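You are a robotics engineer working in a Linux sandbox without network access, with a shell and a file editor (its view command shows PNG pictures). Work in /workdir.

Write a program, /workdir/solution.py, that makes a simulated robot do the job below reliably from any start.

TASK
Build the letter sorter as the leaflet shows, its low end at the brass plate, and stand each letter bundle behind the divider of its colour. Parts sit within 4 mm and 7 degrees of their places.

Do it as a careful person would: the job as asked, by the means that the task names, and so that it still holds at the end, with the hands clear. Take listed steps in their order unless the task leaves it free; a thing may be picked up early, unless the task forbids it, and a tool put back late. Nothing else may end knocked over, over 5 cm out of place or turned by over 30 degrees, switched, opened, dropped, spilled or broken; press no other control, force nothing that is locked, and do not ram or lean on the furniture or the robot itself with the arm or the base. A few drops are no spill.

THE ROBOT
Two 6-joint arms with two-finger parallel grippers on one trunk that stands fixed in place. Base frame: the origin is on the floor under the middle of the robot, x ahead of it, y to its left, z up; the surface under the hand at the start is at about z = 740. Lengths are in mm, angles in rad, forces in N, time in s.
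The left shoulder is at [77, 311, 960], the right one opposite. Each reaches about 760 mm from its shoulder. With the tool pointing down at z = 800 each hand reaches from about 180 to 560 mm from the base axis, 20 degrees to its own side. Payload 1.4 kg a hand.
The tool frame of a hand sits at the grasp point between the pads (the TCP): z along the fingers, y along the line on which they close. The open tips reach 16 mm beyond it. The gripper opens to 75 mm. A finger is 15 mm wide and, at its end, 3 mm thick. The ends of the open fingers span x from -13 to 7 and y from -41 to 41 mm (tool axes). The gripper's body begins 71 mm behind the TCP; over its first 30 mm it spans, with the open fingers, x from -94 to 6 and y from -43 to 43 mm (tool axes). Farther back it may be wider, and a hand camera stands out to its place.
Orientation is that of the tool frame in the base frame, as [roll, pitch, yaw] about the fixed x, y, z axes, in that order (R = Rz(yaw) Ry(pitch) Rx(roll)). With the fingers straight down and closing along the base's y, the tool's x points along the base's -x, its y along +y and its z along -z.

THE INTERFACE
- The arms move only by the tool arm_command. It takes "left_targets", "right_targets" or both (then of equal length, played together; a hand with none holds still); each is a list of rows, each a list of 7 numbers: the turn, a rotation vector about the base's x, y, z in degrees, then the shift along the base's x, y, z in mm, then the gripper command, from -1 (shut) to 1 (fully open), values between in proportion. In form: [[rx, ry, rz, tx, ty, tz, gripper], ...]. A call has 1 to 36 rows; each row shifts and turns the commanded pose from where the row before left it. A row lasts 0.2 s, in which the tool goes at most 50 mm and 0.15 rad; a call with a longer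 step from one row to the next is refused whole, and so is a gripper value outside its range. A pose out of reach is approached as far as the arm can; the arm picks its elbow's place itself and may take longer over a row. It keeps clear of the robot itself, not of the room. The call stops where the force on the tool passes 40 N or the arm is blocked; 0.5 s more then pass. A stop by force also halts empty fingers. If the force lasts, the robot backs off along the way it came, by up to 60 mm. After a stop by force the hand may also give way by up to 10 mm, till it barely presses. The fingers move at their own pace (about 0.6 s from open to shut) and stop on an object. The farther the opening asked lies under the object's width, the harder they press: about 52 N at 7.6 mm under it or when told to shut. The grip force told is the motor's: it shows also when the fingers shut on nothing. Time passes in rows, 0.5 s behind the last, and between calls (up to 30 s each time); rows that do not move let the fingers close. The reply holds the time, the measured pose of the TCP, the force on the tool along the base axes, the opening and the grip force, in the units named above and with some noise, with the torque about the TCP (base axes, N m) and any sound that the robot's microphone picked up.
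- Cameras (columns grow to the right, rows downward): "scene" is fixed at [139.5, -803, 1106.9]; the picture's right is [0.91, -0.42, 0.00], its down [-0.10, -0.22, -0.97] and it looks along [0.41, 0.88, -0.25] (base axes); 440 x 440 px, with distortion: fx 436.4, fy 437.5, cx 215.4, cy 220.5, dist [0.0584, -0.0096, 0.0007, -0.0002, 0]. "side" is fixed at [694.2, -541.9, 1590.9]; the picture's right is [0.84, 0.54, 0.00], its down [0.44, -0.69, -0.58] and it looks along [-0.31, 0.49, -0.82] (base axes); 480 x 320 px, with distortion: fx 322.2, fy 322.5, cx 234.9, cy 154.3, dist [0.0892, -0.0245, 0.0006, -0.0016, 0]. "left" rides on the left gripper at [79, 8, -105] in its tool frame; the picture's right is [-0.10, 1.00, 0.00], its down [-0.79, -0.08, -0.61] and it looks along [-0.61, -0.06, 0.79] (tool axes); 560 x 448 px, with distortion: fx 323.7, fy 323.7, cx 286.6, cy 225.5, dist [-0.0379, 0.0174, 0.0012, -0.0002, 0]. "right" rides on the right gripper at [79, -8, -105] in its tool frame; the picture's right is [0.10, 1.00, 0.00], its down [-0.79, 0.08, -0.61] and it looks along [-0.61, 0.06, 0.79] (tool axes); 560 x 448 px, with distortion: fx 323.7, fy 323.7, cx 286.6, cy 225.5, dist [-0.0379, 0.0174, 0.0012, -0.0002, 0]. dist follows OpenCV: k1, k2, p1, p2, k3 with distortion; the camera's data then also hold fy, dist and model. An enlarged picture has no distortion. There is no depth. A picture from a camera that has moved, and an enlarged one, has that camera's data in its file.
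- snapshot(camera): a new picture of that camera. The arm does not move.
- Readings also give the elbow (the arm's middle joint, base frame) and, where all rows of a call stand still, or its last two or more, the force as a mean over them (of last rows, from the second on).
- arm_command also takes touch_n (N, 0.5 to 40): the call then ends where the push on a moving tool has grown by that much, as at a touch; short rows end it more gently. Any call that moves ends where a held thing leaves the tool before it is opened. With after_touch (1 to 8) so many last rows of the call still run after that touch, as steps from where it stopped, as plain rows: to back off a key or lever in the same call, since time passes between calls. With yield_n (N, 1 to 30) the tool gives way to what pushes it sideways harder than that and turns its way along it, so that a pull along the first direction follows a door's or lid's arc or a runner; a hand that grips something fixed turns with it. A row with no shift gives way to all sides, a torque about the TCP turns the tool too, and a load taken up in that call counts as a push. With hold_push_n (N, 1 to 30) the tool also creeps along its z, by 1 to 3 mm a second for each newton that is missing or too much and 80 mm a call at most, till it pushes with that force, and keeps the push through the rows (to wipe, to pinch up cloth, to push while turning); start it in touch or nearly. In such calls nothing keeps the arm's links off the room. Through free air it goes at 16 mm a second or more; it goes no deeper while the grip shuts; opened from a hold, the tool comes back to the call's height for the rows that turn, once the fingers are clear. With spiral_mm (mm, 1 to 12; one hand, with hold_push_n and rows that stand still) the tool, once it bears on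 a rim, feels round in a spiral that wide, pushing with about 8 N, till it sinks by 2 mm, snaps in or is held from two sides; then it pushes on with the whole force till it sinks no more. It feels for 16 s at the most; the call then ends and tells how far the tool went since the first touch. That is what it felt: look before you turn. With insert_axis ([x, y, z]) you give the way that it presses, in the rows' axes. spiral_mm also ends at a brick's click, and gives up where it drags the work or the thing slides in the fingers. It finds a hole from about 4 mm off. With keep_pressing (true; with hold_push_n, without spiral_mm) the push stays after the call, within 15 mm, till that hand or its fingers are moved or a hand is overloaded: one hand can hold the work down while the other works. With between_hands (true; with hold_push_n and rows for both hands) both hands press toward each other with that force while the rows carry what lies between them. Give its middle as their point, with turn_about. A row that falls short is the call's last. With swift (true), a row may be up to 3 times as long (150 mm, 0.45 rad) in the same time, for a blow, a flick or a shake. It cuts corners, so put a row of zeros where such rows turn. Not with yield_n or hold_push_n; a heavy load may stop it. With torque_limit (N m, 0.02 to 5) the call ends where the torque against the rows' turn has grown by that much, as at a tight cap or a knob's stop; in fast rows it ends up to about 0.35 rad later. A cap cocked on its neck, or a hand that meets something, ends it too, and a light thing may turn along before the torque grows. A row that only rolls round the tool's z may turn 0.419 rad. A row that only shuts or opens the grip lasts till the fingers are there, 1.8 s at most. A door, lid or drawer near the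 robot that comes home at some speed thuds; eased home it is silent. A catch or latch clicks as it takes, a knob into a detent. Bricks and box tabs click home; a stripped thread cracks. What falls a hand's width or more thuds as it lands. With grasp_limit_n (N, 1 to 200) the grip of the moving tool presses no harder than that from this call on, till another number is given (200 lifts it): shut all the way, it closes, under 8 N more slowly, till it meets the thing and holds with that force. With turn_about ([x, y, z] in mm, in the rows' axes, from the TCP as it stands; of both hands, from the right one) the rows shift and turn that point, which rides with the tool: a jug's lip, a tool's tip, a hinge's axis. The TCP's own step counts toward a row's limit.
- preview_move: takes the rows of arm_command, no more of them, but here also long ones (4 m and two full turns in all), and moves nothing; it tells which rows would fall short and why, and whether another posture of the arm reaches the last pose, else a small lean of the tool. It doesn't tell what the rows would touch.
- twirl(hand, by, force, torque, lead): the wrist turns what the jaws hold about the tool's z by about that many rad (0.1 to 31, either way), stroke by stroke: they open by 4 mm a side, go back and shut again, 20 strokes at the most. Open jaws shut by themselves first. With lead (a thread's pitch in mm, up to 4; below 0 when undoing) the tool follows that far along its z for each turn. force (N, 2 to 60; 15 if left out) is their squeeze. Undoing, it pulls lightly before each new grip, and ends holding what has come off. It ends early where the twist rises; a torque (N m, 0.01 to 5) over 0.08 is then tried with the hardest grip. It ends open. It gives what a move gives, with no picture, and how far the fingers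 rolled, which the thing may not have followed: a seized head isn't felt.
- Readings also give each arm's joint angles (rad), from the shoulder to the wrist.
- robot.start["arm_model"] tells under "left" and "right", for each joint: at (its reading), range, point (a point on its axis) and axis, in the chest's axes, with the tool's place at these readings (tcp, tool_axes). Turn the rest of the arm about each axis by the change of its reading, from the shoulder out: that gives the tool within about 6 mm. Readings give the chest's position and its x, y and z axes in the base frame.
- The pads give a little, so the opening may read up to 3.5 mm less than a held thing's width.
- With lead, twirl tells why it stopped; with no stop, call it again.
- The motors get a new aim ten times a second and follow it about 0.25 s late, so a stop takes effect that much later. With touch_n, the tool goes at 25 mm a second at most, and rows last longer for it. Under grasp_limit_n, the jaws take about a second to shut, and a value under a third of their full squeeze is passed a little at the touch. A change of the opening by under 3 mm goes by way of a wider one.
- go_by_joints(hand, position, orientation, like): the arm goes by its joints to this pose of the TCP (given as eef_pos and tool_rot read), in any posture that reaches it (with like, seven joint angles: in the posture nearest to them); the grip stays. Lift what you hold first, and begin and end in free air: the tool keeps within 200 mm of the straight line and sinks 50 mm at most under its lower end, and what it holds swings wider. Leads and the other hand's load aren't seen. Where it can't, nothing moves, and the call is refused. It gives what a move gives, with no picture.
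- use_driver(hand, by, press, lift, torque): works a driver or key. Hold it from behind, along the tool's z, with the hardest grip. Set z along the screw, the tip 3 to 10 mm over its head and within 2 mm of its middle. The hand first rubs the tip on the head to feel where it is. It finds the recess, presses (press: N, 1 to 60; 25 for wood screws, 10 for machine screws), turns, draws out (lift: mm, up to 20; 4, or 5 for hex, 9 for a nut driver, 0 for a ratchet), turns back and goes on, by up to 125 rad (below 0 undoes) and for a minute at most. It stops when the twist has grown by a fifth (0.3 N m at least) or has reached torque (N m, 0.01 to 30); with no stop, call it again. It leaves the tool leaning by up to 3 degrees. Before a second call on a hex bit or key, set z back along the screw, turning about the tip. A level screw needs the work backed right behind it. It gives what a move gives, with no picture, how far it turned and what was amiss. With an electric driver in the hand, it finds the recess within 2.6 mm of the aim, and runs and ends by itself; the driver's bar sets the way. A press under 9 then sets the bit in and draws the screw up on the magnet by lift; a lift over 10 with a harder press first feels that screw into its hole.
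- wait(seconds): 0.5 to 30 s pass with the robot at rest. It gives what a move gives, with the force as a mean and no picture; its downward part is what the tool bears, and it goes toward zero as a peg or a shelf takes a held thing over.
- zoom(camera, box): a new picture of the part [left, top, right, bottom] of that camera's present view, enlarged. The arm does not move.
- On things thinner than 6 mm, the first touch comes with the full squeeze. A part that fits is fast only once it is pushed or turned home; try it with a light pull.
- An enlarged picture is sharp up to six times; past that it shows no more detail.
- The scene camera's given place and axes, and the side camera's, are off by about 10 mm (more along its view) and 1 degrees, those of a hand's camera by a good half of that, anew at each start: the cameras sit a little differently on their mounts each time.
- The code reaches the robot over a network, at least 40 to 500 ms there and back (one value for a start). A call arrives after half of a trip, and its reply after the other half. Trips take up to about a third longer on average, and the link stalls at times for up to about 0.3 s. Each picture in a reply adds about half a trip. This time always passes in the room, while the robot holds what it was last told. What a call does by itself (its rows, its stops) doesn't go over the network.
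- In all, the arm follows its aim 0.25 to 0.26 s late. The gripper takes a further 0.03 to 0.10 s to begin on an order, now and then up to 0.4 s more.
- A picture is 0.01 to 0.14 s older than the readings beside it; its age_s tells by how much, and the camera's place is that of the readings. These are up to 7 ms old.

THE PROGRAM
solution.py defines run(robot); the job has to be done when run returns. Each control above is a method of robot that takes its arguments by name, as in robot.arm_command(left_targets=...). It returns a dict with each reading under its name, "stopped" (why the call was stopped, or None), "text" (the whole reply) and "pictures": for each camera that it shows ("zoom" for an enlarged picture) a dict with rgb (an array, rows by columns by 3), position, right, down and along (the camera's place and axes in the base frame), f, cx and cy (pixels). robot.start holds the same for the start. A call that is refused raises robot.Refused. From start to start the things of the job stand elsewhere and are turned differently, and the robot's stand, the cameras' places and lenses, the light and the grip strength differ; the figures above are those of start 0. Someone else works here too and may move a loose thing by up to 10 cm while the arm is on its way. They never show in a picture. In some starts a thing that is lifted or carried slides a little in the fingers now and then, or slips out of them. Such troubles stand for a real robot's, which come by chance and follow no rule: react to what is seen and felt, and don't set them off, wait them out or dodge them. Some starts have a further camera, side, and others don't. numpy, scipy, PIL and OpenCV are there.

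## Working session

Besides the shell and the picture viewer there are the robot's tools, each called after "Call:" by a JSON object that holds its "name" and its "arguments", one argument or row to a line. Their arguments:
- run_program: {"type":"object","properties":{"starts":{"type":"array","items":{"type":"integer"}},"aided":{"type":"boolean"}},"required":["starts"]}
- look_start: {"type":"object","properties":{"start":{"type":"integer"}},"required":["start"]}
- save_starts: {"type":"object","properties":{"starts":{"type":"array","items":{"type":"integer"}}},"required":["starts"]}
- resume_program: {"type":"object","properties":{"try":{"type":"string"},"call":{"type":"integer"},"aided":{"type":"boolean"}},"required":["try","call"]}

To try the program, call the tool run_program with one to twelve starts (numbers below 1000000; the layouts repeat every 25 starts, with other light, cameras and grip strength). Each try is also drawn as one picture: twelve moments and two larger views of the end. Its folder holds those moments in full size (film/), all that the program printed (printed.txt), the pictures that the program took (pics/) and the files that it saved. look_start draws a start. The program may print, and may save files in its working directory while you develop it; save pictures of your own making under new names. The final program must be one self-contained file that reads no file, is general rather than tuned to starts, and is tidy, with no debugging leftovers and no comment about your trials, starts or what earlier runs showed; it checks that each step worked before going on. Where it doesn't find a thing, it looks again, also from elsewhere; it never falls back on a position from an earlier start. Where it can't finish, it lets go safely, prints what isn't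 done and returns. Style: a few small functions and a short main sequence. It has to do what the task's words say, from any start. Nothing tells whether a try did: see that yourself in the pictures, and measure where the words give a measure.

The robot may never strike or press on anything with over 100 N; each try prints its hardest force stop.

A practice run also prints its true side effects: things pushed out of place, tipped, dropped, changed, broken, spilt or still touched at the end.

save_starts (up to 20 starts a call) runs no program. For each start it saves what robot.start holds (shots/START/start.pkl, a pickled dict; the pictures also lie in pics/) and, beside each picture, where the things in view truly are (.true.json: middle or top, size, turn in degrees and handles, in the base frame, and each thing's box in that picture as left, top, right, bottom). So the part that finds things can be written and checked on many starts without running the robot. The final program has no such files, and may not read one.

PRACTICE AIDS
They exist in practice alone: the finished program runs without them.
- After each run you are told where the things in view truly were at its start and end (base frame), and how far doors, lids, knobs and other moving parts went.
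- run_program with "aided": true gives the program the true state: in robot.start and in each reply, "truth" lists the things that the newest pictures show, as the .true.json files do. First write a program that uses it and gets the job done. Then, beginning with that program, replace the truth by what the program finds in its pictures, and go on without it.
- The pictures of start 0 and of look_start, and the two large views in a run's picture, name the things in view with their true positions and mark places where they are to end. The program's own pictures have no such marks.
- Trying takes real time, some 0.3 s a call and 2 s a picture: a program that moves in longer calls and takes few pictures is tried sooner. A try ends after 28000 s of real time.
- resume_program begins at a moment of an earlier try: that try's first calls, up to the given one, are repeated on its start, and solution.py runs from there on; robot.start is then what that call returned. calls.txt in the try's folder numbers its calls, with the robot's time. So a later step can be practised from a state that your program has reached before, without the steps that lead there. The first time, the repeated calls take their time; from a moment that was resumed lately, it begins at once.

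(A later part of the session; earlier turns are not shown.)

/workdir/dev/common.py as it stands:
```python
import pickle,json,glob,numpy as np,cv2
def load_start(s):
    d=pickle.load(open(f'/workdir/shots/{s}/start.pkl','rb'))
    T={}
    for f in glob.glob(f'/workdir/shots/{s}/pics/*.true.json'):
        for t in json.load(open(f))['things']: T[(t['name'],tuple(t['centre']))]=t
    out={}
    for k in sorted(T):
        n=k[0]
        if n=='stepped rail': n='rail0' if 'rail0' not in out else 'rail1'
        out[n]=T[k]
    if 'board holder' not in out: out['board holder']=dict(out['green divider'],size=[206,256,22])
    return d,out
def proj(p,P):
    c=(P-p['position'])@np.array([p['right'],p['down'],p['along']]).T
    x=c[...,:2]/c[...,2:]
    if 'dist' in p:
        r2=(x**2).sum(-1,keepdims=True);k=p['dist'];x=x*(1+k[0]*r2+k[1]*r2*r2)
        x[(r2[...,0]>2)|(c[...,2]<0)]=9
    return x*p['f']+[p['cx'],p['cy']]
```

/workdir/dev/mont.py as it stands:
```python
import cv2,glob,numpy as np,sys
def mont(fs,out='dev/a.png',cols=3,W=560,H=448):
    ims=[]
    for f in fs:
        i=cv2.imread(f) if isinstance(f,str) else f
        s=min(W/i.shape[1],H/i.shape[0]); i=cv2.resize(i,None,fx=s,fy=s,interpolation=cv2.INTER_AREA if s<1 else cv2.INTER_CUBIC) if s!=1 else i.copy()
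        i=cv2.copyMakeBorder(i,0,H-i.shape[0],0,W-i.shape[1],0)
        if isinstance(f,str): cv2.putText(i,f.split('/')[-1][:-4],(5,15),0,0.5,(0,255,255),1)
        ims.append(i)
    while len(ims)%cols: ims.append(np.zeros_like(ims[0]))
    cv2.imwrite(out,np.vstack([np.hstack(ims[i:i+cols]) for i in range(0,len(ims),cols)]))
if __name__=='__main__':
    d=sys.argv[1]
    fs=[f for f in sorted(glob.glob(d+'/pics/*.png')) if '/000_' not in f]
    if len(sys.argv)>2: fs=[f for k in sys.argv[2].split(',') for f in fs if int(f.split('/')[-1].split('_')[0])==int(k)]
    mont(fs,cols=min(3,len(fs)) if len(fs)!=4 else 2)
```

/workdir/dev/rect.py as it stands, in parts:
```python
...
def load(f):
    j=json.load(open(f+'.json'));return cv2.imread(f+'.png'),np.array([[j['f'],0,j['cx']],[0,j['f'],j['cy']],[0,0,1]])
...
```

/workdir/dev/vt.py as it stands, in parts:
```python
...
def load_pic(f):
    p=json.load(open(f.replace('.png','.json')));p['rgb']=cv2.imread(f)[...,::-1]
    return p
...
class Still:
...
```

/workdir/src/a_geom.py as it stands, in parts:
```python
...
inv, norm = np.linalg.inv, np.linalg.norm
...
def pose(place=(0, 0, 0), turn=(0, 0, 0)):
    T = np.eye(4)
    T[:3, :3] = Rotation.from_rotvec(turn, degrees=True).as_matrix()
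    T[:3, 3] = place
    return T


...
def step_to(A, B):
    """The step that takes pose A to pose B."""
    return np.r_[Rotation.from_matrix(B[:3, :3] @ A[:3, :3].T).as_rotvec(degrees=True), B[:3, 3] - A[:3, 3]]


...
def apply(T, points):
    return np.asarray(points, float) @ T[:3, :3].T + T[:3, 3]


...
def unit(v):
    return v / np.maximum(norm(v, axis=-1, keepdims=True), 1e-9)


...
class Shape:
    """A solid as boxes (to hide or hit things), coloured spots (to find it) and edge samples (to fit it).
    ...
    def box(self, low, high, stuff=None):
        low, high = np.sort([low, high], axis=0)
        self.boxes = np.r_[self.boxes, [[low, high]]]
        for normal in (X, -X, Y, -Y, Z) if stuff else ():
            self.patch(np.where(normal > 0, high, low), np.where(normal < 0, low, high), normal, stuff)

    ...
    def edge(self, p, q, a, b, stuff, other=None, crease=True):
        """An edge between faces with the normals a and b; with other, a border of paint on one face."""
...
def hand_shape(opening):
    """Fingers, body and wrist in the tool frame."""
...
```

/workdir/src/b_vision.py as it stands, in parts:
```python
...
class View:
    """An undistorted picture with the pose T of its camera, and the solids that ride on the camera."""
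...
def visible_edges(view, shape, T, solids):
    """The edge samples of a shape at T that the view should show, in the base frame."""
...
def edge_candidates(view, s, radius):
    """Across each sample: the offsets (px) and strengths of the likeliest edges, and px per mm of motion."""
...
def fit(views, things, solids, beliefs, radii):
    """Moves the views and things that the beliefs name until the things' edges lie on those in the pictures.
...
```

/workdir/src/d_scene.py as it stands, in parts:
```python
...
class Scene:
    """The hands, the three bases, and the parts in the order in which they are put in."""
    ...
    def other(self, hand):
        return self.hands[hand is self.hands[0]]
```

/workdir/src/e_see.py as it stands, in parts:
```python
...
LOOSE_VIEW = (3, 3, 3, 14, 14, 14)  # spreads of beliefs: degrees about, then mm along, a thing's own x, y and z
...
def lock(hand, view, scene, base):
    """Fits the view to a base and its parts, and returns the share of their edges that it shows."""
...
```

```bash
cd /workdir && cut -c1-210 runs/010_start0/log.txt | head -130
```

```text
  1     4  follow l 14 -> [ 268.2  171.7 1043.2] lag [ 0.2 -0.   0.1 -1.   1.9 -0.6] F [-2.  1. -1.]
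  2     4  calibrate left True [-0.5 -0.3 -0.1  7.2 -7.4 13.4]
  3     7  follow r 6 -> [ 267.5 -171.5 1043.3] lag [-0.4 -0.1  0.1 -1.  -1.5 -0.2] F [ 2. -0. -1.]
  4     7  calibrate right True [-0.   0.2 -0.5  3.   1.9 -5.8]
  5    10  follow l 3 -> [ 260.5  167.7 1055.8] lag [ 0.1  0.   0.  -0.2  0.5  0.4] F [ 1.  0. -1.]
  6    10  search board holder True [518. 210.] -82 err [-3.  5.] 1.5
  7    25  follow l 3 -> [ 260.   168.  1056.5] lag [ 0.  -0.4  0.1  0.2  0.1 -0.3] F [ 1. -0.  1.]
  8    25  search plinth True [493.4 -45.1] 92 err [7.4 4.9] 1.6
  8    25  table_front 294.8178959480841
  9    25  sight r plinth share 0.88 n 257 e [-0.7 -0.5 -1.  11.6 -0.8  4.3] err [7.4 4.9] 1.6
 10    34  follow r 3 -> [ 270.3 -175.8 1039. ] lag [ 0.3 -0.3  0.2 -0.2  0.  -1.2] F [0. 1. 1.]
 11    34  search letter holder True [ 533.9 -290.2] -108 err [10.9 11.8] 1.2
 11    34  face_brass_plate 
 12    45    follow r 5 -> [ 265.8 -117.5 1016.3] lag [-0.1 -0.2  0.1  0.6 -0.3 -0.7] F [0. 1. 1.]
 13    45    sight r plinth share 0.99 n 266 e [ 0.4 -0.8 -0.7  9.2 -2.3 -1. ] err [7.4 4.9] 1.6
 14    45    sight r plinth share 0.82 n 455 e [ 0.4 -0.7 -0.8  9.3 -2.5 -1. ] err [7.4 4.9] 1.6
 15    49    follow r 5 -> [ 271.2 -176.2 1039. ] lag [-0.2  0.2  0.2 -1.2  0.4 -1.2] F [-1. -0. -1.]
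 15    49  face_brass_plate err [7.4 4.9] 1.6
 15    49  slide plinth [   0    0    0 -100   15    0]
 16    60    follow l 9 -> [ 339.6  324.6 1073.4] lag [-0.2  0.  -0.2  0.4 -0.7 -0. ] F [ 2. -0.  0.]
 16    60    take right plinth x -77 lean 0
 17    64      follow r 15 -> [ 431.1 -124.5  892.2] lag [-0.   0.2 -0.1 -0.5 -0.1 -0.2] F [1. 1. 0.]
 18    64      sight r plinth share 0.87 n 379 e [-1.  -1.  -0.8 10.5  3.5 -0.5] err [7.4 4.9] 1.6
 19    67      follow r 6 -> [ 429.9 -123.9  790.5] lag [ 0.3  0.   0.2  0.6 -0.6 -0.4] F [-2. -0.  1.]
 20    67      sight r plinth share 0.76 n 263 e [-0.4 -1.  -0.6 11.2  1.7 -2.8] err [7.4 4.9] 1.6
 21    70      follow r 2 -> [ 432.4 -125.8  769.2] lag [ 0.1  0.   0.3 -1.1  0.4 -1.9] F [-1.  0.  1.]
 22    72      grip r 0 -> 41.6
 22    72    take width 41.6 off [-0.8  0.1 -0.1 -1.4  0.5 -0.9]
 23    77    follow r 1 -> [ 360.8 -107.   767.4] lag [ -0.1   6.6   0.6 -29.5  -3.4  -0.1] F [ 8. -2.  9.]
 24    79    follow r 1 -> [ 345.7 -106.3  766.1] lag [  0.1  10.5   1.5 -43.2  -6.1   2.7] F [11. -1. 12.]
 25    81    follow r 1 -> [ 328.  -106.9  766.9] lag [ -0.4   9.6   1.5 -39.2  -8.2   4.7] F [8. 0. 8.]
 25    81    let_go 
 26    83      follow r 1 -> [ 332.7 -105.4  767.9] lag [-0.2  1.1  0.3 -4.7 -1.5 -1. ] F [ 1. -1.  4.]
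 27    85      grip r 50 -> 50.6
 28    87      follow r 2 -> [ 328.3 -107.6  801.8] lag [ 0.2  0.2 -0.  -0.3  0.7  1.1] F [1. 1. 0.]
 29    87    sight r plinth share 0.75 n 292 e [-0.8 -1.4 -0.6 11.9  0.9 -2.6] err [7.1 6.3] 1.8
 29    87  build first rail
 29    87    slide board holder [  0   0   0 -90  30   0]
 30   100      follow r 21 -> [ 346.4 -330.6 1054.3] lag [ 0.2  0.1  0.3  1.8 -2.5  0.5] F [-1.  0. -1.]
 30   100      take left yellow divider x 0 lean 0
 31   105        follow l 16 -> [409.5 195.5 893. ] lag [ 0.3  0.1 -0.3 -1.2  0.2 -0.8] F [-1. -1. -1.]
 32   105        sight l board holder share 0.79 n 713 e [-0.9  0.4  0.2 -3.3  1.8 -2.3] err [-3.  5.] 1.5
 33   108        follow l 2 -> [405.2 196.9 869.4] lag [ 0.4 -0.  -0.  -0.1 -0.4 -2.1] F [ 1. -0.  1.]
 34   108        sight l board holder share 0.77 n 650 e [-0.8  0.7  0.2 -2.6  1.6 -2.1] err [-3.  5.] 1.5
 35   112        follow l 3 -> [406.3 197.2 818.8] lag [ 0.2 -0.1 -0.1  0.3 -1.1 -0.7] F [0. 1. 0.]
 36   114        grip l 0 -> 3.2
 36   114      take width 3.2 off [-0.1  0.4 -0.2  0.9 -1.6  1.9]
 37   118      follow l 1 -> [339.8 218.1 818.5] lag [  1.9   5.    2.  -23.2   8.   -0.4] F [ 5. -0. -0.]
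 38   120      follow l 1 -> [332.4 221.4 817.6] lag [  3.5   8.7   3.5 -39.5  13.9   0. ] F [ 8. -4.  4.]
 39   122      follow l 1 -> [329.  223.  815.8] lag [  4.7  11.5   4.8 -52.4  18.2   2.2] F [ 8. -4.  6.]
 39   122      let_go 
 40   125        follow l 1 -> [335.8 221.  817.4] lag [ 0.3  1.2  0.6 -6.8  2.  -1.6] F [-0. -2.  4.]
 41   127        grip l 18 -> 18.3
 42   129        follow l 4 -> [329.8 224.3 875. ] lag [-0.1  0.2  0.2 -0.8 -1.3  0.8] F [ 0. -1. -1.]
 43   129      sight l board holder share 0.83 n 597 e [-0.9  0.6  0.2 -2.4  1.5 -3.4] err [-1.9  7.7] 2.4
 43   129    slide board holder [  0   0   0 -20   0   0]
 44   133      follow r 3 -> [ 346.4 -330.4 1054.2] lag [ 0.2  0.   0.2  1.8 -2.7  0.6] F [-1. -0. -0.]
 44   133      take left yellow divider x 0 lean 0
 45   135        follow l 7 -> [345.7 216.7 891.7] lag [ 0.   0.1 -0.2 -0.7 -0.4  0.5] F [-2.  0.  0.]
 46   135        sight l board holder share 0.69 n 741 e [-1.3  0.4  0.3 -2.1  3.3 -3.1] err [-1.9  7.7] 2.4
 47   138        follow l 2 -> [345.2 217.4 869.3] lag [ 0.3  0.2  0.  -0.6 -1.3 -0.9] F [-0.  0. -0.]
 48   138        sight l board holder share 0.67 n 652 e [-1.2 -0.1  0.4 -2.3  3.2 -3.9] err [-1.9  7.7] 2.4
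 49   143        follow l 3 -> [346.4 216.2 819.5] lag [-0.1 -0.1 -0.1 -1.  -1.  -0.4] F [1. 0. 1.]
 50   145        grip l 0 -> 3.1
 50   145      take width 3.1 off [ 0.4  0.4 -0.1  0.4 -1.3  0.6]
 51   147      follow l 1 -> [338.  215.4 819.6] lag [ -0.1   2.5   0.2 -12.6  -0.2  -0.5] F [3. 1. 3.]
 52   148      follow l 1 -> [336.6 215.4 819.4] lag [ -0.1   5.5   0.6 -23.8   1.   -0.5] F [3. 0. 0.]
 53   150      follow l 1 -> [335.6 215.3 819.2] lag [ -0.1   8.2   0.9 -34.    2.3  -0.3] F [ 5.  1. -0.]
 53   150      let_go 
 54   152        follow l 1 -> [339.5 216.  819.6] lag [-0.1  0.7 -0.1 -3.9 -0.7 -0.4] F [ 1. -0.  1.]
 55   154        grip l 18 -> 18.1
 56   157        follow l 4 -> [337.4 216.3 878.9] lag [-0.2  0.1 -0.1 -1.8 -1.   0.3] F [-0.  1.  0.]
 57   157      sight l board holder share 0.83 n 599 e [-0.9  0.6  0.4 -3.4  3.8 -2.7] err [-4.1  7.8] 2.2
 58   163    follow r 9 -> [ 239.5 -270.7  986.2] lag [ 0.  -0.2  0.4 -0.9 -1.1 -1.2] F [-0.  0. -0.]
 59   163    sight r plinth share 0.83 n 247 e [ 0.1  1.2 -0.1 12.8 -0.3  2.3] err [7.1 6.3] 1.8
 59   163    take left first rail x 20 lean 10
 60   171      follow l 31 -> [563.  217.5 894.3] lag [ 0.   0.   0.4  0.7 -0.3 -0.1] F [ 0. -0.  1.]
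 61   171      sight l board holder share 0.81 n 707 e [-0.4  1.   0.3 -6.4 10.9 -1.2] err [-4.1  7.8] 2.2
 62   174      follow l 2 -> [565.4 219.8 877.1] lag [-0.   0.3  0.1  0.1 -1.1 -1.6] F [-2.  1.  0.]
 63   174      sight l board holder share 0.84 n 640 e [-0.6  1.1  0.6 -5.7 14.7 -1.2] err [-4.1  7.8] 2.2
 64   177      follow l 1 -> [564.8 217.6 874. ] lag [-0.1 -0.1 -0.2 -0.3 -0.9 -0.1] F [-2. -0. -1.]
 65   177      sight l board holder share 0.85 n 662 e [-0.6  1.1  0.5 -5.4 14.6 -1.5] err [-4.1  7.8] 2.2
 66   180      follow l 3 -> [566.4 215.4 833.4] lag [-0.   0.2 -0.2 -1.1  0.9 -1.4] F [-2. -0. -0.]
 67   180      sight l board holder share 0.85 n 539 e [-0.8  1.1  0.5 -4.7 15.1 -1.4] err [-4.1  7.8] 2.2
 68   184      follow l 2 -> [565.2 218.4 811.3] lag [ 0.2  0.2 -0.2 -0.   0.5 -0.6] F [-3.  1. -1.]
 69   185      grip l 0 -> 5.1
 69   185    take width 5.1 off [ 0.1  0.3 -0.1 -1.4 -0.4  1.2]
 70   188    follow l 2 -> [564.9 218.8 834.5] lag [ 0.1  0.1 -0.2  0.3  0.1  1.2] F [ 1.  1. -2.]
 70   188    put first rail
 71   194      follow l 23 -> [373.8 -73.6 944.5] lag [-0.1 -0.  -0.1  0.8 -0.8  1.3] F [ 2. -3.  1.]
 72   194      sight r plinth share 0.75 n 366 e [ 0.3  1.2 -0.2 12.8 -0.1  0.6] err [7.1 6.3] 1.8
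 73   194      watch part 0.89/219 all 0.84 off [  3.9   5.6  -0.8 -16.1   2.5 131.6] hold [-0.1  0.2 -0.2 -2.3  0.1  0.8] e [ 1.1  0.6 -0.   8.3  9.8 -4.4] err [ 0.7 -0.5  0.2] yaw 0.4 tilt 7
 74   198      follow l 5 -> [378.  -79.8 858.5] lag [-0.2  0.1 -0.  -0.5 -2.1  0.4] F [ 0. -1. -1.]
 75   198      sight r plinth share 0.68 n 325 e [ 0.3  1.1 -0.1 12.9  0.   0.2] err [7.1 6.3] 1.8
 76   198      watch part 0.94/289 all 0.82 off [ 0.1  0.1  0.  -2.8 -1.9 47.5] hold [-0.1  0.2 -0.2 -2.3 -0.   1. ] e [ 1.   0.7  0.1  9.4 10.8 -3.9] err [-0.1  0.1  0.5] yaw 0.0 tilt 0
 77   202      follow l 2 -> [376.9 -82.9 835. ] lag [ 0.1  0.2 -0.1 -1.  -0.  -1.1] F [ 0. -0.  1.]
 78   202      sight r plinth share 0.60 n 325 e [-1.9 -0.3 -1.4 -4.9 -3.6 20.1] err [7.1 6.3] 1.8
 79   202      watch part 0.94/290 all 0.68 off [ 1.1  0.9 -0.6  3.  10.1 33.6] hold [-0.2 -0.4 -0.2 -1.9  0.3 -1.4] e [ 0.1 -0.7 -0.6  4.8  4.6  8.2] err [-8.2  5.7 10.6] yaw -0.6 tilt 0
 80   206      follow l 1 -> [375.8 -83.4 838.5] lag [ 0.5  0.7 -0.1 -0.6  2.9 -3.8] F [-3.  1.  4.]
 81   206      sight r plinth share 0.69 n 325 e [-2.  -0.4 -1.5 -5.6 -3.8 20.9] err [7.1 6.3] 1.8
 82   206      watch part 0.91/292 all 0.69 off [ 1.6  1.  -0.8  2.8  8.8 29.1] hold [ 0.4  0.1 -0.6 -2.9  1.7 -1.2] e [-0.4 -0.8 -1.   0.9  1.4 11.5] err [-10.5   6.5  13. ] yaw -0.8 tilt 0
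 83   209      follow l 1 -> [373.  -84.8 840.6] lag [ 2.1  0.1  0.6  2.2  7.9 -9.2] F [-4.  0. 12.]
 84   209      sight r plinth share 0.72 n 313 e [-2.  -0.4 -1.5 -5.8 -3.6 20.6] err [7.1 6.3] 1.8
 85   209      watch part 0.89/291 all 0.69 off [ 1.9  0.9 -0.8  1.7  7.6 27.8] hold [ 0.5  1.6 -0.6 -4.2  1.8 -0.9] e [-0.8 -0.9 -1.1  1.3  1.1 12.1] err [-9.   6.4 11.8] yaw -0.8 tilt 0
 86   213      follow l 1 -> [374.1 -84.4 840.3] lag [  3.3  -0.3   0.9   4.2  12.3 -13.6] F [-3. -3. 17.]
 87   213      sight r plinth share 0.72 n 324 e [-1.9 -0.3 -1.5 -5.4 -3.7 20.3] err [7.1 6.3] 1.8
 88   213      watch part 0.92/291 all 0.74 off [ 1.4  0.6 -0.3  1.4  6.3 26.4] hold [ 0.6  3.3 -1.  -5.7  1.9 -0.2] e [-0.8 -0.3 -0.6  1.9  0.6 12. ] err [-9.2  5.7 10.4] yaw -0.3 tilt 0
 89   217      follow l 1 -> [374.7 -83.8 839. ] lag [  4.4  -0.8   1.1   6.2  15.8 -16.6] F [-5. -2. 20.]
 90   217      sight r plinth share 0.71 n 324 e [-1.9 -0.3 -1.4 -4.7 -3.6 19.4] err [7.1 6.3] 1.8
 91   217      watch part 0.92/292 all 0.72 off [ 1.7  0.8 -0.6  1.7  7.  27.6] hold [ 0.7  4.  -1.  -6.7  2.1 -0.8] e [-1.3 -0.9 -1.1  1.2 -0.4 14.7] err [-9.6  6.2 11.6] yaw -0.6 tilt 0
 92   221      follow l 1 -> [373.4 -83.3 839.5] lag [  5.4  -1.2   1.4   9.4  19.1 -19.6] F [-5. -3. 23.]
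 93   221      sight r plinth share 0.68 n 323 e [-1.8 -0.4 -1.4 -5.  -3.7 19.2] err [7.1 6.3] 1.8
 94   221      watch part 0.94/289 all 0.72 off [ 1.3  0.7 -0.4  1.4  5.9 26.6] hold [ 1.   5.5 -1.3 -7.8  2.2  0.8] e [-1.3 -1.  -1.   2.9 -1.6 15.4] err [-8.9  5.8 10.6] yaw -0.4 tilt 0
 95   224      follow l 1 -> [375.1 -82.9 837.9] lag [  6.6  -2.6   1.3  11.4  21.9 -21.6] F [-5. -3. 27.]
 96   224      sight r plinth share 0.67 n 313 e [-1.8 -0.4 -1.5 -4.9 -3.7 19. ] err [7.1 6.3] 1.8
 97   224      watch part 0.92/288 all 0.70 off [ 1.6  0.8 -0.3  1.6  5.8 27.1] hold [ 1.1  6.8 -1.3 -9.2  2.4  1. ] e [-1.7 -1.3 -1.2  2.4 -2.7 18.3] err [-9.4  6.1 11.1] yaw -1.3 tilt 0
 97   224      !! put the left hand does not settle where it should
 97   224    put first rail
 98   230      follow l 10 -> [370.8 -74.2 948.2] lag [ 0.3  0.1 -0.   0.5  0.5  0.1] F [-2.  1. -2.]
 99   230      sight r plinth share 0.76 n 373 e [ 0.3  1.1 -0.2 12.6 -0.2  0.5] err [7.1 6.3] 1.8
100   230      watch part 0.91/238 all 0.86 off [  2.9   4.3   2.   -3.6 -16.3 117.5] hold [ 0.2  7.7 -0.5 -9.6  0.6  4.3] e [ 0.6  0.6 -0.   7.6  9.4 -2.9] err [ 0.8 -0.4  0.3] yaw 0.1 tilt 5
101   234      follow l 4 -> [377.7 -78.3 858.9] lag [-0.3  0.4 -0.3 -0.9 -0.7 -1.2] F [-2.  2. -1.]
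102   234      sight r plinth share 0.66 n 325 e [ 0.3  1.1 -0.2 12.8 -0.2  0.3] err [7.1 6.3] 1.8
103   234      watch part 0.93/283 all 0.81 off [ 0.2  1.3  0.7 -4.8 -4.6 48.2] hold [-0.   7.7 -0.4 -9.5  0.1  4.8] e [ 0.8  0.6  0.4 10.7 11.5 -3.5] err [-0.3  0.1  1.2] yaw -0.3 tilt 1
104   238      follow l 1 -> [376.8 -79.2 856.7] lag [-0.4  0.4 -0.1 -0.9 -1.5 -1.4] F [-2.  2. -1.]
105   238      sight r plinth share 0.68 n 323 e [ 0.3  1.1 -0.2 12.8 -0.1  0.1] err [7.1 6.3] 1.8
106   238      watch part 0.94/285 all 0.81 off [ 0.8  0.6 -0.1 -0.5 -0.7 46.1] hold [-0.1  7.7 -0.3 -9.6  0.1  4.5] e [ 0.6  0.6  0.3 10.8 11.5 -3.4] err [ 0.5 -0.1  1.1] yaw -0.1 tilt 1
107   242      follow l 2 -> [376.5 -82.5 831.8] lag [-0.1  0.4 -0.  -0.3  0.1 -0.3] F [-0. -0. -1.]
108   242      sight r plinth share 0.68 n 280 e [-2.  -0.4 -1.5 -5.7 -3.9 20.6] err [7.1 6.3] 1.8
109   242      watch part 0.94/283 all 0.66 off [ 0.8  0.6 -0.8  5.6 10.2 29.9] hold [-0.1  7.1 -0.3 -9.1  0.4  2.2] e [-0.  -0.7 -0.4  5.8  4.3  7.7] err [-8.5  4.9  9.9] yaw -0.8 tilt 0
```

```bash
cd /workdir && cat > dev/ov.py <<'E'
import sys,glob,os; sys.path.insert(0,'/workdir/dev')
from mont import mont
d=sys.argv[1]
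if not os.path.isdir(d): d=sorted(glob.glob('/workdir/runs/*_start'+d))[-1]
fs=[]
for k in sys.argv[2].split(','):
    fs+=sorted(glob.glob(d+'/ov_%03d_*'%int(k))) if k.isdigit() else sorted(glob.glob(d+'/pics/%03d_*.png'%int(k[1:])))
if os.path.exists('/workdir/dev/a.png'): os.remove('/workdir/dev/a.png')
n=len(fs);mont(fs,'/workdir/dev/a.png',cols=1 if n==1 else 2 if n<5 else 3,**(dict(W=840,H=672) if n<3 else dict(W=700,H=560) if n<5 else {}))
E
python3 dev/ov.py 0 76,79
```

```text
(no output)
```

View /workdir/dev/a.png

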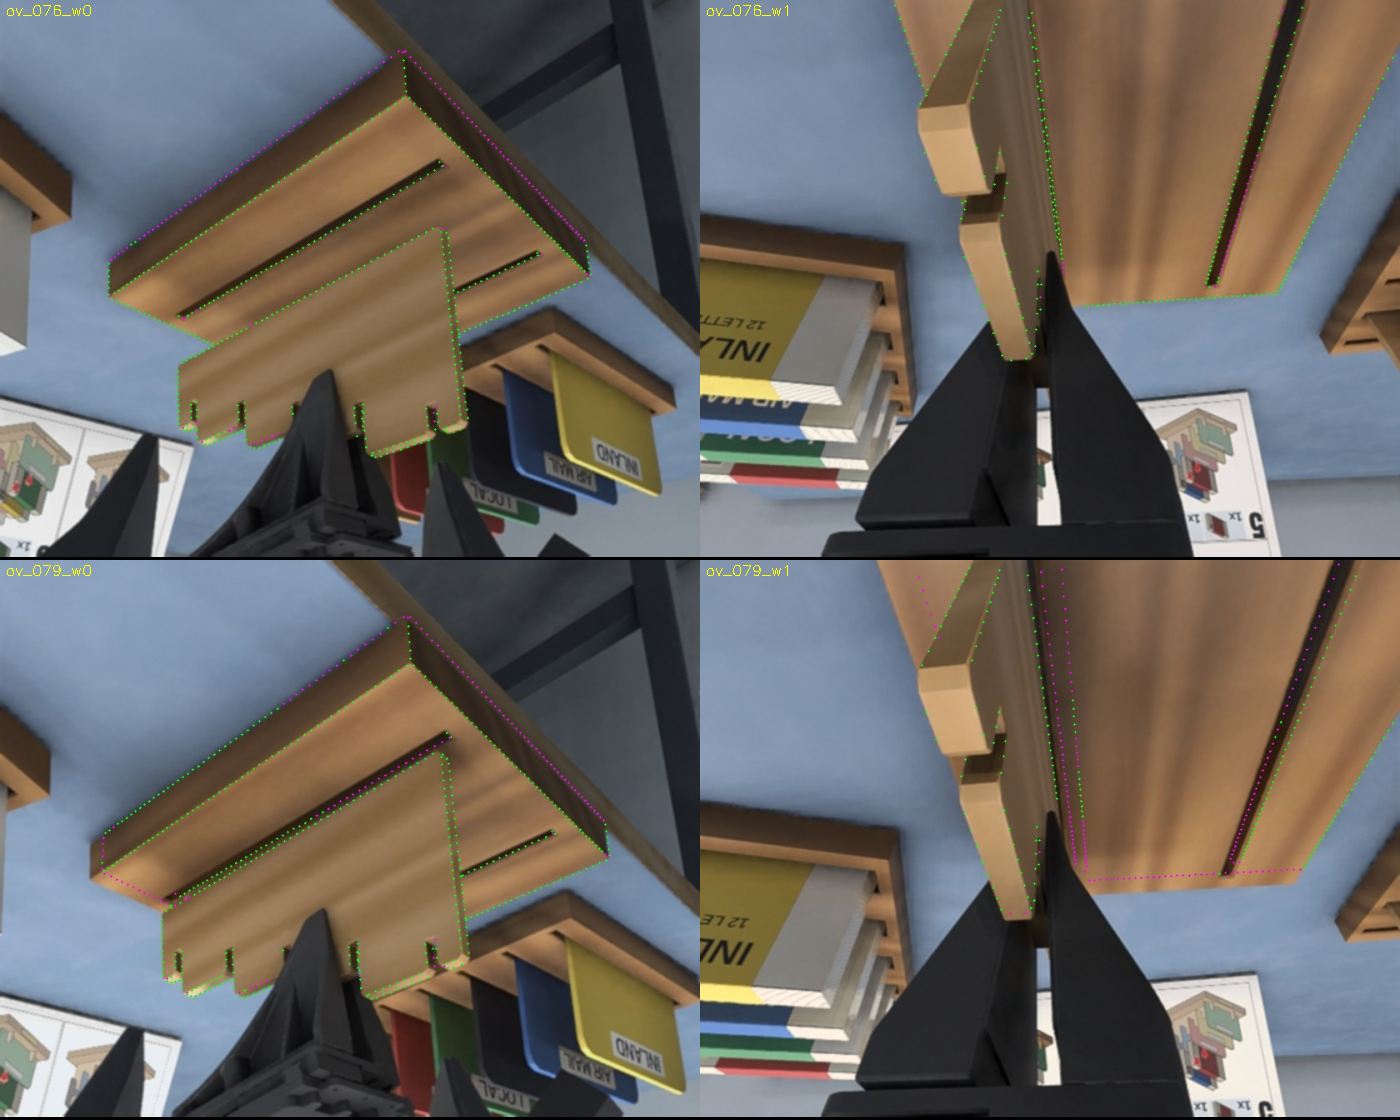

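```bash
cd /workdir && cat >> dev/vt.py <<'E'
def rundir(d):
    return d if os.path.isdir(d) else sorted(glob.glob('/workdir/runs/*_start%s'%d))[-1]
def load_state(d,n,tag=None):
    d=rundir(str(d));f=sorted(glob.glob(d+'/st_%03d_%s.pkl'%(n,tag or '*')))[0];S=pickle.load(open(f,'rb'))
    sc=Scene(Still(int(d.split('start')[-1])));by={t.name:t for t in sc.things}
    for t in sc.things: t.T,t.base,t.seat=S['T'][t.name],by.get(S['base'][t.name]),S['seat'][t.name]
    for h in sc.hands:
        H=S['hands'][h.name];h.read,h.mount,h.balance,h.width,h.hold,h.part=H['read'],H['mount'],H['balance'],H['width'],H['hold'],by.get(H['part'])
        h.error=step_to(h.read,H['T']);h.shape=hand_shape(h.width)
    views=[]
    Ts=S['views'] if 'views' in S else [S['view']]
    for k,T in zip(range(n-len(Ts)+1,n+1),Ts):
        p=load_pic(d+'/pics/%03d_zoom.png'%k);h=min(sc.hands,key=lambda h:norm((h.T@h.mount)[:3,3]-T[:3,3]))
        v=View(p,T,h.balance,[(h.shape,inv(h.mount))]);v.hand=h;v.pic=p;views.append(v)
    return sc,views,S,by
def residuals(view,thing,solids,radius=5):
    "per model edge: middle, direction, n, median px offset, px per mm along the local axes"
    s=visible_edges(view,thing.shape,thing.T,[(o.shape,o.T) for o in solids])
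    if not len(s): return []
    off,st,g,w=edge_candidates(view,s,radius);loc=apply(inv(thing.T),s[:,:3]);d=s[:,3:6]@thing.T[:3,:3];g=g@thing.T[:3,:3]
    foot=loc-(loc*d).sum(1,keepdims=True)*d;key=np.round(np.c_[foot,d*10],1)+0.;out=[]
    for k in np.unique(key,axis=0):
        m=(key==k).all(1)&(st[:,0]>.1)
        if m.sum()>2: out.append((k[:3],k[3:]/10,m.sum(),np.median(off[m,0]),np.median(st[m,0]),g[m].mean(0)))
    return out
E
cat > dev/r1.py <<'E'
from vt import *
for n in map(int,sys.argv[3].split(',')):
    sc,vs,S,by=load_state(sys.argv[1],n)
    for v in vs:
        print(n,v.hand.name,'f',v.f,'eye',apply(inv(by[sys.argv[2]].T),v.T[:3,3]).round())
        for r in residuals(v,by[sys.argv[2]],sc.things+[sc.other(v.hand)]): print('  ',r[0],r[1],r[2],'px %.1f st %.2f'%r[3:5],r[5].round(1))
E
python3 dev/r1.py 0 plinth 14,76; python3 - <<'E'
import cv2
i=cv2.imread('/workdir/runs/010_start0/pics/075_zoom.png');print(i.shape)
cv2.imwrite('/workdir/dev/a.png',cv2.resize(i[20:270,60:500],None,fx=3,fy=3,interpolation=cv2.INTER_CUBIC))
E
```

```text
14 right f 315.2 eye [-99. 349. 330.]
   [-95.   0.  24.] [0. 1. 0.] 7 px 1.3 st 0.13 [-0.7  0.  -0. ]
   [-53.6   0.   22. ] [0. 1. 0.] 5 px -3.0 st 0.16 [-0.6  0.  -0.1]
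   [-46.4   0.   22. ] [ 0. -1.  0.] 8 px 0.4 st 0.24 [ 0.6 -0.   0.1]
   [   0. -106.   24.] [-1.  0.  0.] 4 px -4.1 st 0.44 [ 0.  -0.3  0.5]
   [46.4  0.  22. ] [0. 1. 0.] 16 px -2.2 st 0.93 [-0.6  0.  -0.3]
   [53.6  0.  22. ] [ 0. -1.  0.] 24 px 2.6 st 0.48 [ 0.6 -0.   0.3]
   [95.  0. 24.] [ 0. -1.  0.] 25 px 1.7 st 0.28 [ 0.6 -0.   0.4]
(445, 560, 3)Traceback (most recent call last):
  File "/workdir/dev/r1.py", line 3, in <module>
    sc,vs,S,by=load_state(sys.argv[1],n)
               ~~~~~~~~~~^^^^^^^^^^^^^^^
  File "/workdir/dev/vt.py", line 36, in load_state
    p=load_pic(d+'/pics/%03d_zoom.png'%k);h=min(sc.hands,key=lambda h:norm((h.T@h.mount)[:3,3]-T[:3,3]))
  File "/workdir/dev/vt.py", line 7, in load_pic
    p=json.load(open(f.replace('.png','.json')));p['rgb']=cv2.imread(f)[...,::-1]
                ~~~~^^^^^^^^^^^^^^^^^^^^^^^^^^^
FileNotFoundError: [Errno 2] No such file or directory: '/workdir/runs/010_start0/pics/076_zoom.json'
```

View /workdir/dev/a.png

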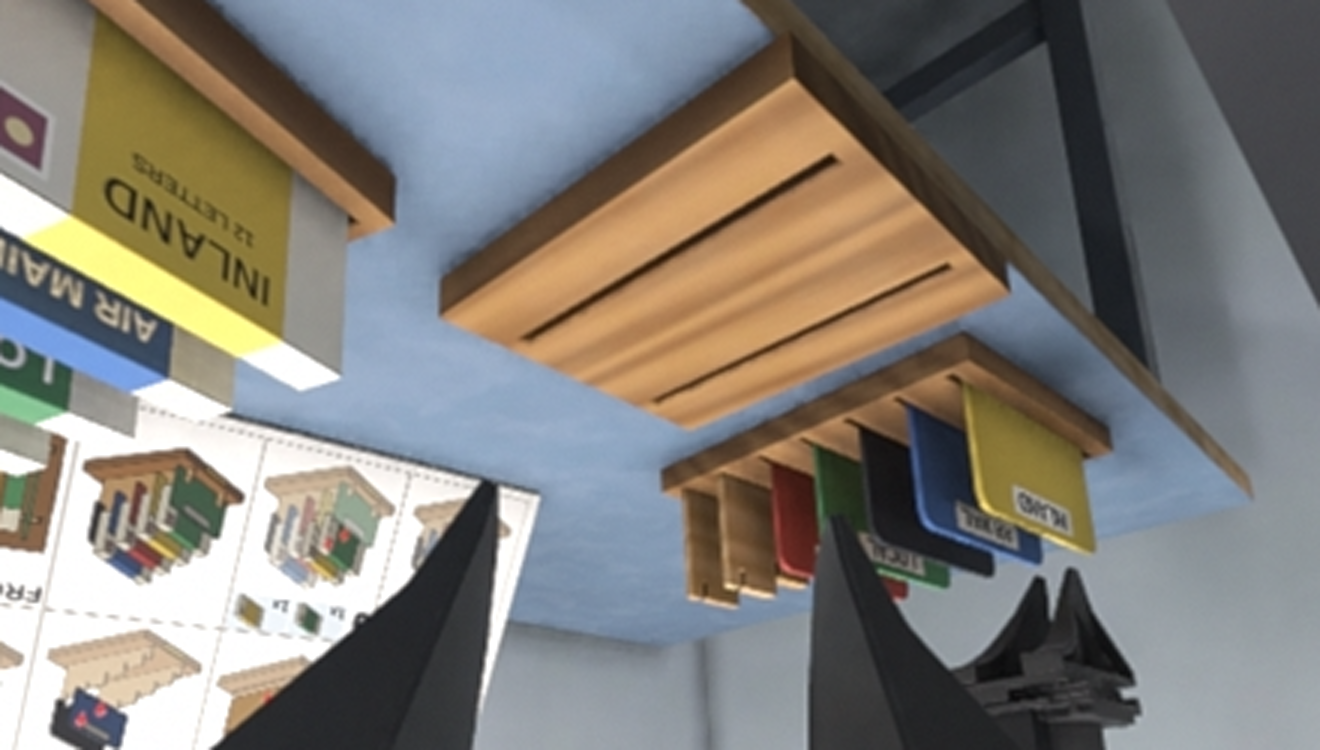

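```bash
cd /workdir && python3 - <<'E'
p='dev/vt.py';s=open(p).read()
s=s.replace("p=load_pic(d+'/pics/%03d_zoom.png'%k);","p=load_pic(pic_of(d,k));")
s=s.replace("def load_state(","""def pic_of(d,n):
    z=[int(l.split()[0]) for l in open(d+'/calls.txt') if 'zoom' in l]
    return sorted(glob.glob(d+'/pics/*_zoom.png'),key=lambda f:int(f.split('/')[-1].split('_')[0]))[z.index(n)]
def load_state(""")
open(p,'w').write(s)
p='dev/ov.py';s=open(p).read()
s=s.replace("from mont import mont","from vt import *").replace("sorted(glob.glob(d+'/pics/%03d_*.png'%int(k[1:])))","[pic_of(d,int(k[1:]))]")
open(p,'w').write(s)
E
python3 dev/r1.py 0 plinth 14,76; python3 - <<'E'
import sys;sys.path.insert(0,'/workdir/dev')
from vt import *
i=cv2.imread(pic_of(rundir('0'),75));print(i.shape)
cv2.imwrite('/workdir/dev/a.png',cv2.resize(i[20:270,60:500],None,fx=3,fy=3,interpolation=cv2.INTER_CUBIC))
E
```

```text
14 right f 820.1 eye [-99. 349. 330.]
   [-95.   0.  24.] [0. 1. 0.] 53 px -0.1 st 0.95 [-2.  0. -0.]
   [-95. 106.   0.] [0. 0. 1.] 5 px 0.1 st 0.59 [2.4 0.  0. ]
   [-53.6   0.   22. ] [0. 1. 0.] 47 px 1.1 st 0.90 [-1.9  0.  -0.3]
   [-46.4   0.   22. ] [ 0. -1.  0.] 47 px 2.7 st 0.52 [ 1.8 -0.   0.3]
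   [   0. -106.   24.] [-1.  0.  0.] 48 px -0.0 st 0.90 [ 0.  -0.8  1.2]
   [  0.  -94.6  24. ] [-1.  0.  0.] 4 px -1.7 st 0.32 [ 0.  -0.9  1.3]
   [ 0.  94.6 24. ] [1. 0. 0.] 4 px 1.9 st 0.97 [-0.   1.8 -1.5]
   [  0. 106.   0.] [-1.  0.  0.] 48 px 3.9 st 0.51 [ 0.  -2.   1.4]
   [  0. 106.  24.] [1. 0. 0.] 48 px 0.1 st 0.91 [-0.   1.9 -1.5]
   [46.4  0.  22. ] [0. 1. 0.] 47 px -0.9 st 0.95 [-1.6  0.  -0.7]
   [53.6  0.  22. ] [ 0. -1.  0.] 47 px 3.6 st 0.52 [ 1.6 -0.   0.8]
   [95.  0. 24.] [ 0. -1.  0.] 53 px -0.2 st 0.88 [ 1.5 -0.   0.9]
   [ 95. 106.   0.] [0. 0. 1.] 6 px -0.7 st 0.59 [ 1.7  1.4 -0. ]
76 right f 637.4 eye [-337.  249.  285.]
   [ -95. -106.    0.] [0. 0. 1.] 6 px 0.1 st 0.68 [ 1.2  0.8 -0. ]
   [-95.   0.   0.] [ 0. -1.  0.] 51 px 2.8 st 0.65 [1.3 0.  1.1]
   [-95.   0.  24.] [0. 1. 0.] 52 px 0.5 st 0.79 [-1.3 -0.  -1.2]
   [-95. 106.   0.] [0. 0. 1.] 5 px 0.1 st 0.91 [1.  1.7 0. ]
   [-46.4   0.   22. ] [ 0. -1.  0.] 47 px 0.6 st 0.69 [1.  0.  1.1]
   [   0. -106.   24.] [-1.  0.  0.] 21 px 0.1 st 0.92 [-0.  -0.8  1.1]
   [ 0.  94.6 24. ] [1. 0. 0.] 4 px 1.4 st 0.94 [ 0.   1.5 -0.9]
   [  0. 106.  24.] [1. 0. 0.] 46 px 0.0 st 0.94 [ 0.   1.6 -0.9]
   [53.6  0.  22. ] [ 0. -1.  0.] 14 px 0.5 st 0.54 [0.8 0.  1.2]
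   [95.  0. 24.] [ 0. -1.  0.] 23 px -0.3 st 0.80 [0.7 0.  1.1]
   [ 95. 106.   0.] [0. 0. 1.] 6 px -0.4 st 0.32 [ 0.5  1.4 -0. ]
76 left f 315.2 eye [-34. 109. 194.]
   [-95.   0.  24.] [0. 1. 0.] 11 px 0.2 st 0.83 [-1.9  0.   0.7]
   [-46.4   0.   22. ] [ 0. -1.  0.] 36 px -0.1 st 0.82 [ 1.6 -0.  -0.1]
   [   0. -106.   24.] [-1.  0.  0.] 33 px 0.0 st 0.92 [ 0.  -0.7  0.9]
   [46.4  0.  22. ] [0. 1. 0.] 39 px -0.6 st 0.92 [-1.5  0.  -0.7]
   [53.6  0.  22. ] [ 0. -1.  0.] 39 px 3.3 st 0.64 [ 1.5 -0.   0.8]
   [95.  0. 24.] [ 0. -1.  0.] 37 px -0.3 st 0.89 [ 1.4 -0.   1. ]
(445, 560, 3)
```

View /workdir/dev/a.png

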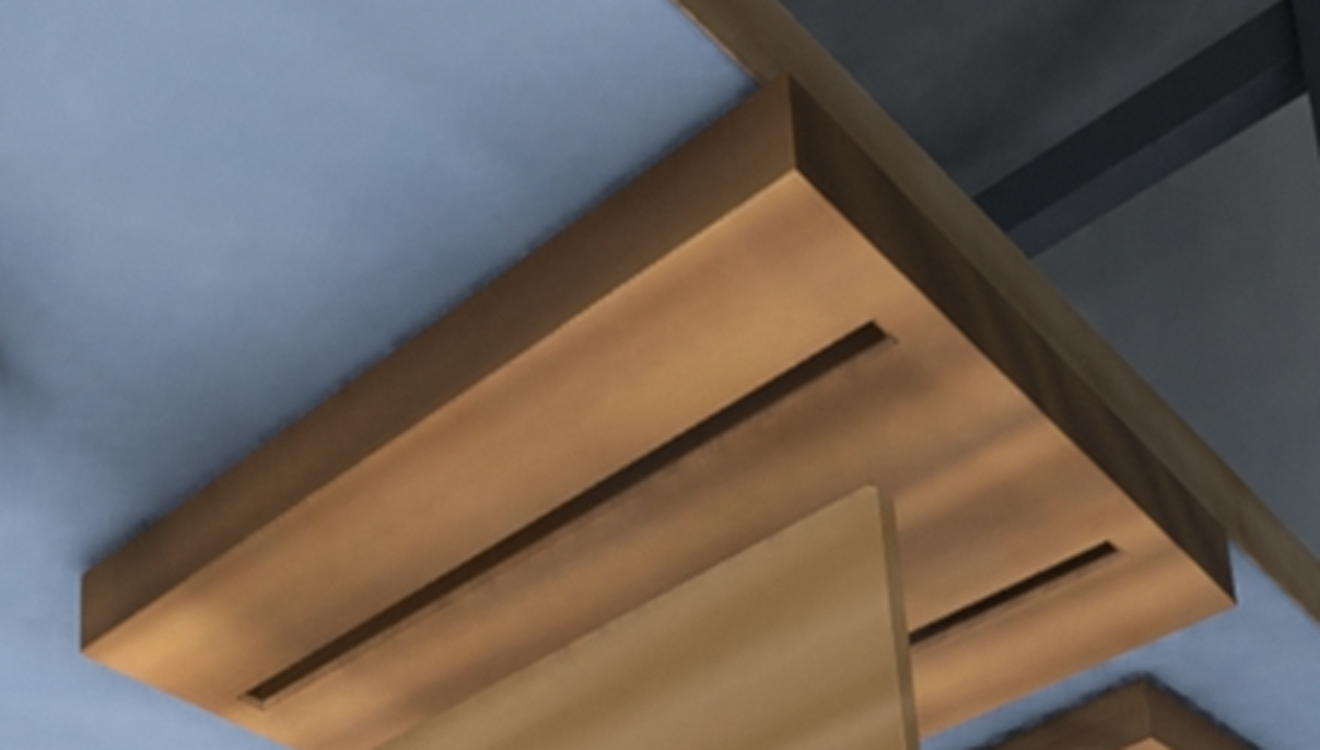

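```bash
cd /workdir && cat > dev/r2.py <<'E'
from vt import *
def variant(bottom,groove):
    def base_shape(length, width, height, slots, slot_half, slot_length, across):
        shape, corner, top = Shape(), np.array([length / 2, width / 2, 0]), height * Z
        shape.box(-corner, corner + top - 2 * Z, 'wood')
        for out in (X, Y, -X, -Y):
            along = np.cross(Z, out)
            p, q = (out - along) * corner, (out + along) * corner
            shape.edge(p + top, q + top, out, Z, 'wood')
            shape.edge(q, q + top, out, along, 'wood')
            if bottom is not None: shape.edge(p+bottom*out, q+bottom*out, out, out, 'wood', 'table')
        reach = np.cross(across, Z) * slot_length / 2
        for at in slots:
            for sign in (-1, 1):
                n=len(shape.samples)
                lip = (at + sign * slot_half) * across + top - (2 if groove==0 else 1.5) * Z
                if groove<3: shape.edge(lip - reach, lip + reach, unit(Z - sign * across), -sign * across, 'wood')
                if groove==2:
                    lip=lip+1.5*(Z+sign*across)
                    shape.edge(lip - reach, lip + reach, Z,unit(Z - sign * across), 'wood')
                if groove: shape.samples=np.r_[shape.samples[:n],shape.samples[n::2]]
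                end = at * across + sign * reach + top
                shape.edge(end - across * slot_half, end + across * slot_half, Z, -sign * unit(reach), 'wood')
        return shape
    return base_shape(190, 212, 24, (-50, 50), 3.6, 189.2, X)
ref=load_state(0,76)[1][0].T
data=[(n,)+load_state(0,n,'s')[:2] for n in (9,13,14,18,20,29,59,72,75,78,84,96,102,108)]
for b,g in ((0,0),(None,0),(None,1),(None,2),(None,3),(1.7,1)):
    sh=variant(b,g);rng=np.random.default_rng(1);out=[]
    for n,sc,(v,) in data:
        sc.plinth.shape=sh;T0=ref if n>=59 else v.T.copy();keep=v.T
        v.T=T0;fit([v],[sc.plinth],sc.things+[sc.other(v.hand)],[(v,v.T,LOOSE_VIEW,None)],(5,4,4));R=v.T
        s0=fit([v],[sc.plinth],sc.things+[sc.other(v.hand)],[(v,v.T,LOOSE_VIEW,None)],(4,))[0,0];bad=0;sb=0
        for k in range(8):
            v.T=T0@pose(rng.normal(0,6,3),rng.normal(0,1.2,3));s=lock(v.hand,v,sc,sc.plinth)
            p=apply(sc.plinth.T,(0,0,60));d=norm(apply(inv(v.T),p)-apply(inv(R),p))
            if d>3: bad+=1;sb=max(sb,s)
        out.append('%.2f'%s0+('(%d %.2f)'%(bad,sb) if bad else '')+(' %s'%(apply(inv(R),p)-apply(inv(ref),p)).round(1) if n in(72,96) else ''));v.T=keep
    print(b,g,' '.join(out))
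E
time python3 dev/r2.py
```

```text
0 0 0.88 0.99 0.82 0.88 0.76 0.75 0.83 0.75 [-0.  -0.1  0.1] 0.68(3 0.64) 0.62(8 0.63) 0.66(8 0.70) 0.64(8 0.66) [-0.2 -0.1  0.3] 0.66(3 0.66) 0.60(8 0.66)
None 0 0.85 0.99 0.87 0.86 0.76 0.89 0.98 0.99 [-0.2  0.2 -0.7] 0.98 0.88(1 0.73) 0.95(1 0.37) 0.92(1 0.41) [-0.3 -0.   0. ] 0.95 0.86(1 0.47)
None 1 0.81 0.99 0.91 0.90 0.82 0.92 0.98 0.99 [-0.3 -0.1 -0.4] 0.96 0.92 0.91(1 0.40) 0.96(1 0.46) [-0.4 -0.2  0.2] 0.94 0.96(2 0.58)
None 2 0.83 0.97 0.84 0.74 0.75 0.83 0.93 0.86 [-0.2  0.1 -0.6] 0.90 0.90 0.86(3 0.49) 0.93(1 0.47) [-0.3 -0.   0.1] 0.88 0.93(2 0.55)
None 3 0.74 0.99 0.96 0.96 0.98 0.98 0.97 0.98 [-0.3 -0.2 -0.2] 0.97 0.96 0.96(2 0.49) 0.96(1 0.34) [-0.4 -0.2  0.2] 0.97 0.96(2 0.57)
1.7 1 0.77 0.82 0.79(1 0.74) 0.76 0.67 0.75 0.71 0.71 [-0.2 -0.1 -0.2] 0.64(4 0.59) 0.60(8 0.60) 0.59(8 0.68) 0.62(8 0.62) [-0.4 -0.2  0.2] 0.63(3 0.62) 0.60(8 0.63)
real	2m44.377s
user	2m25.712s
sys	0m13.715s
```

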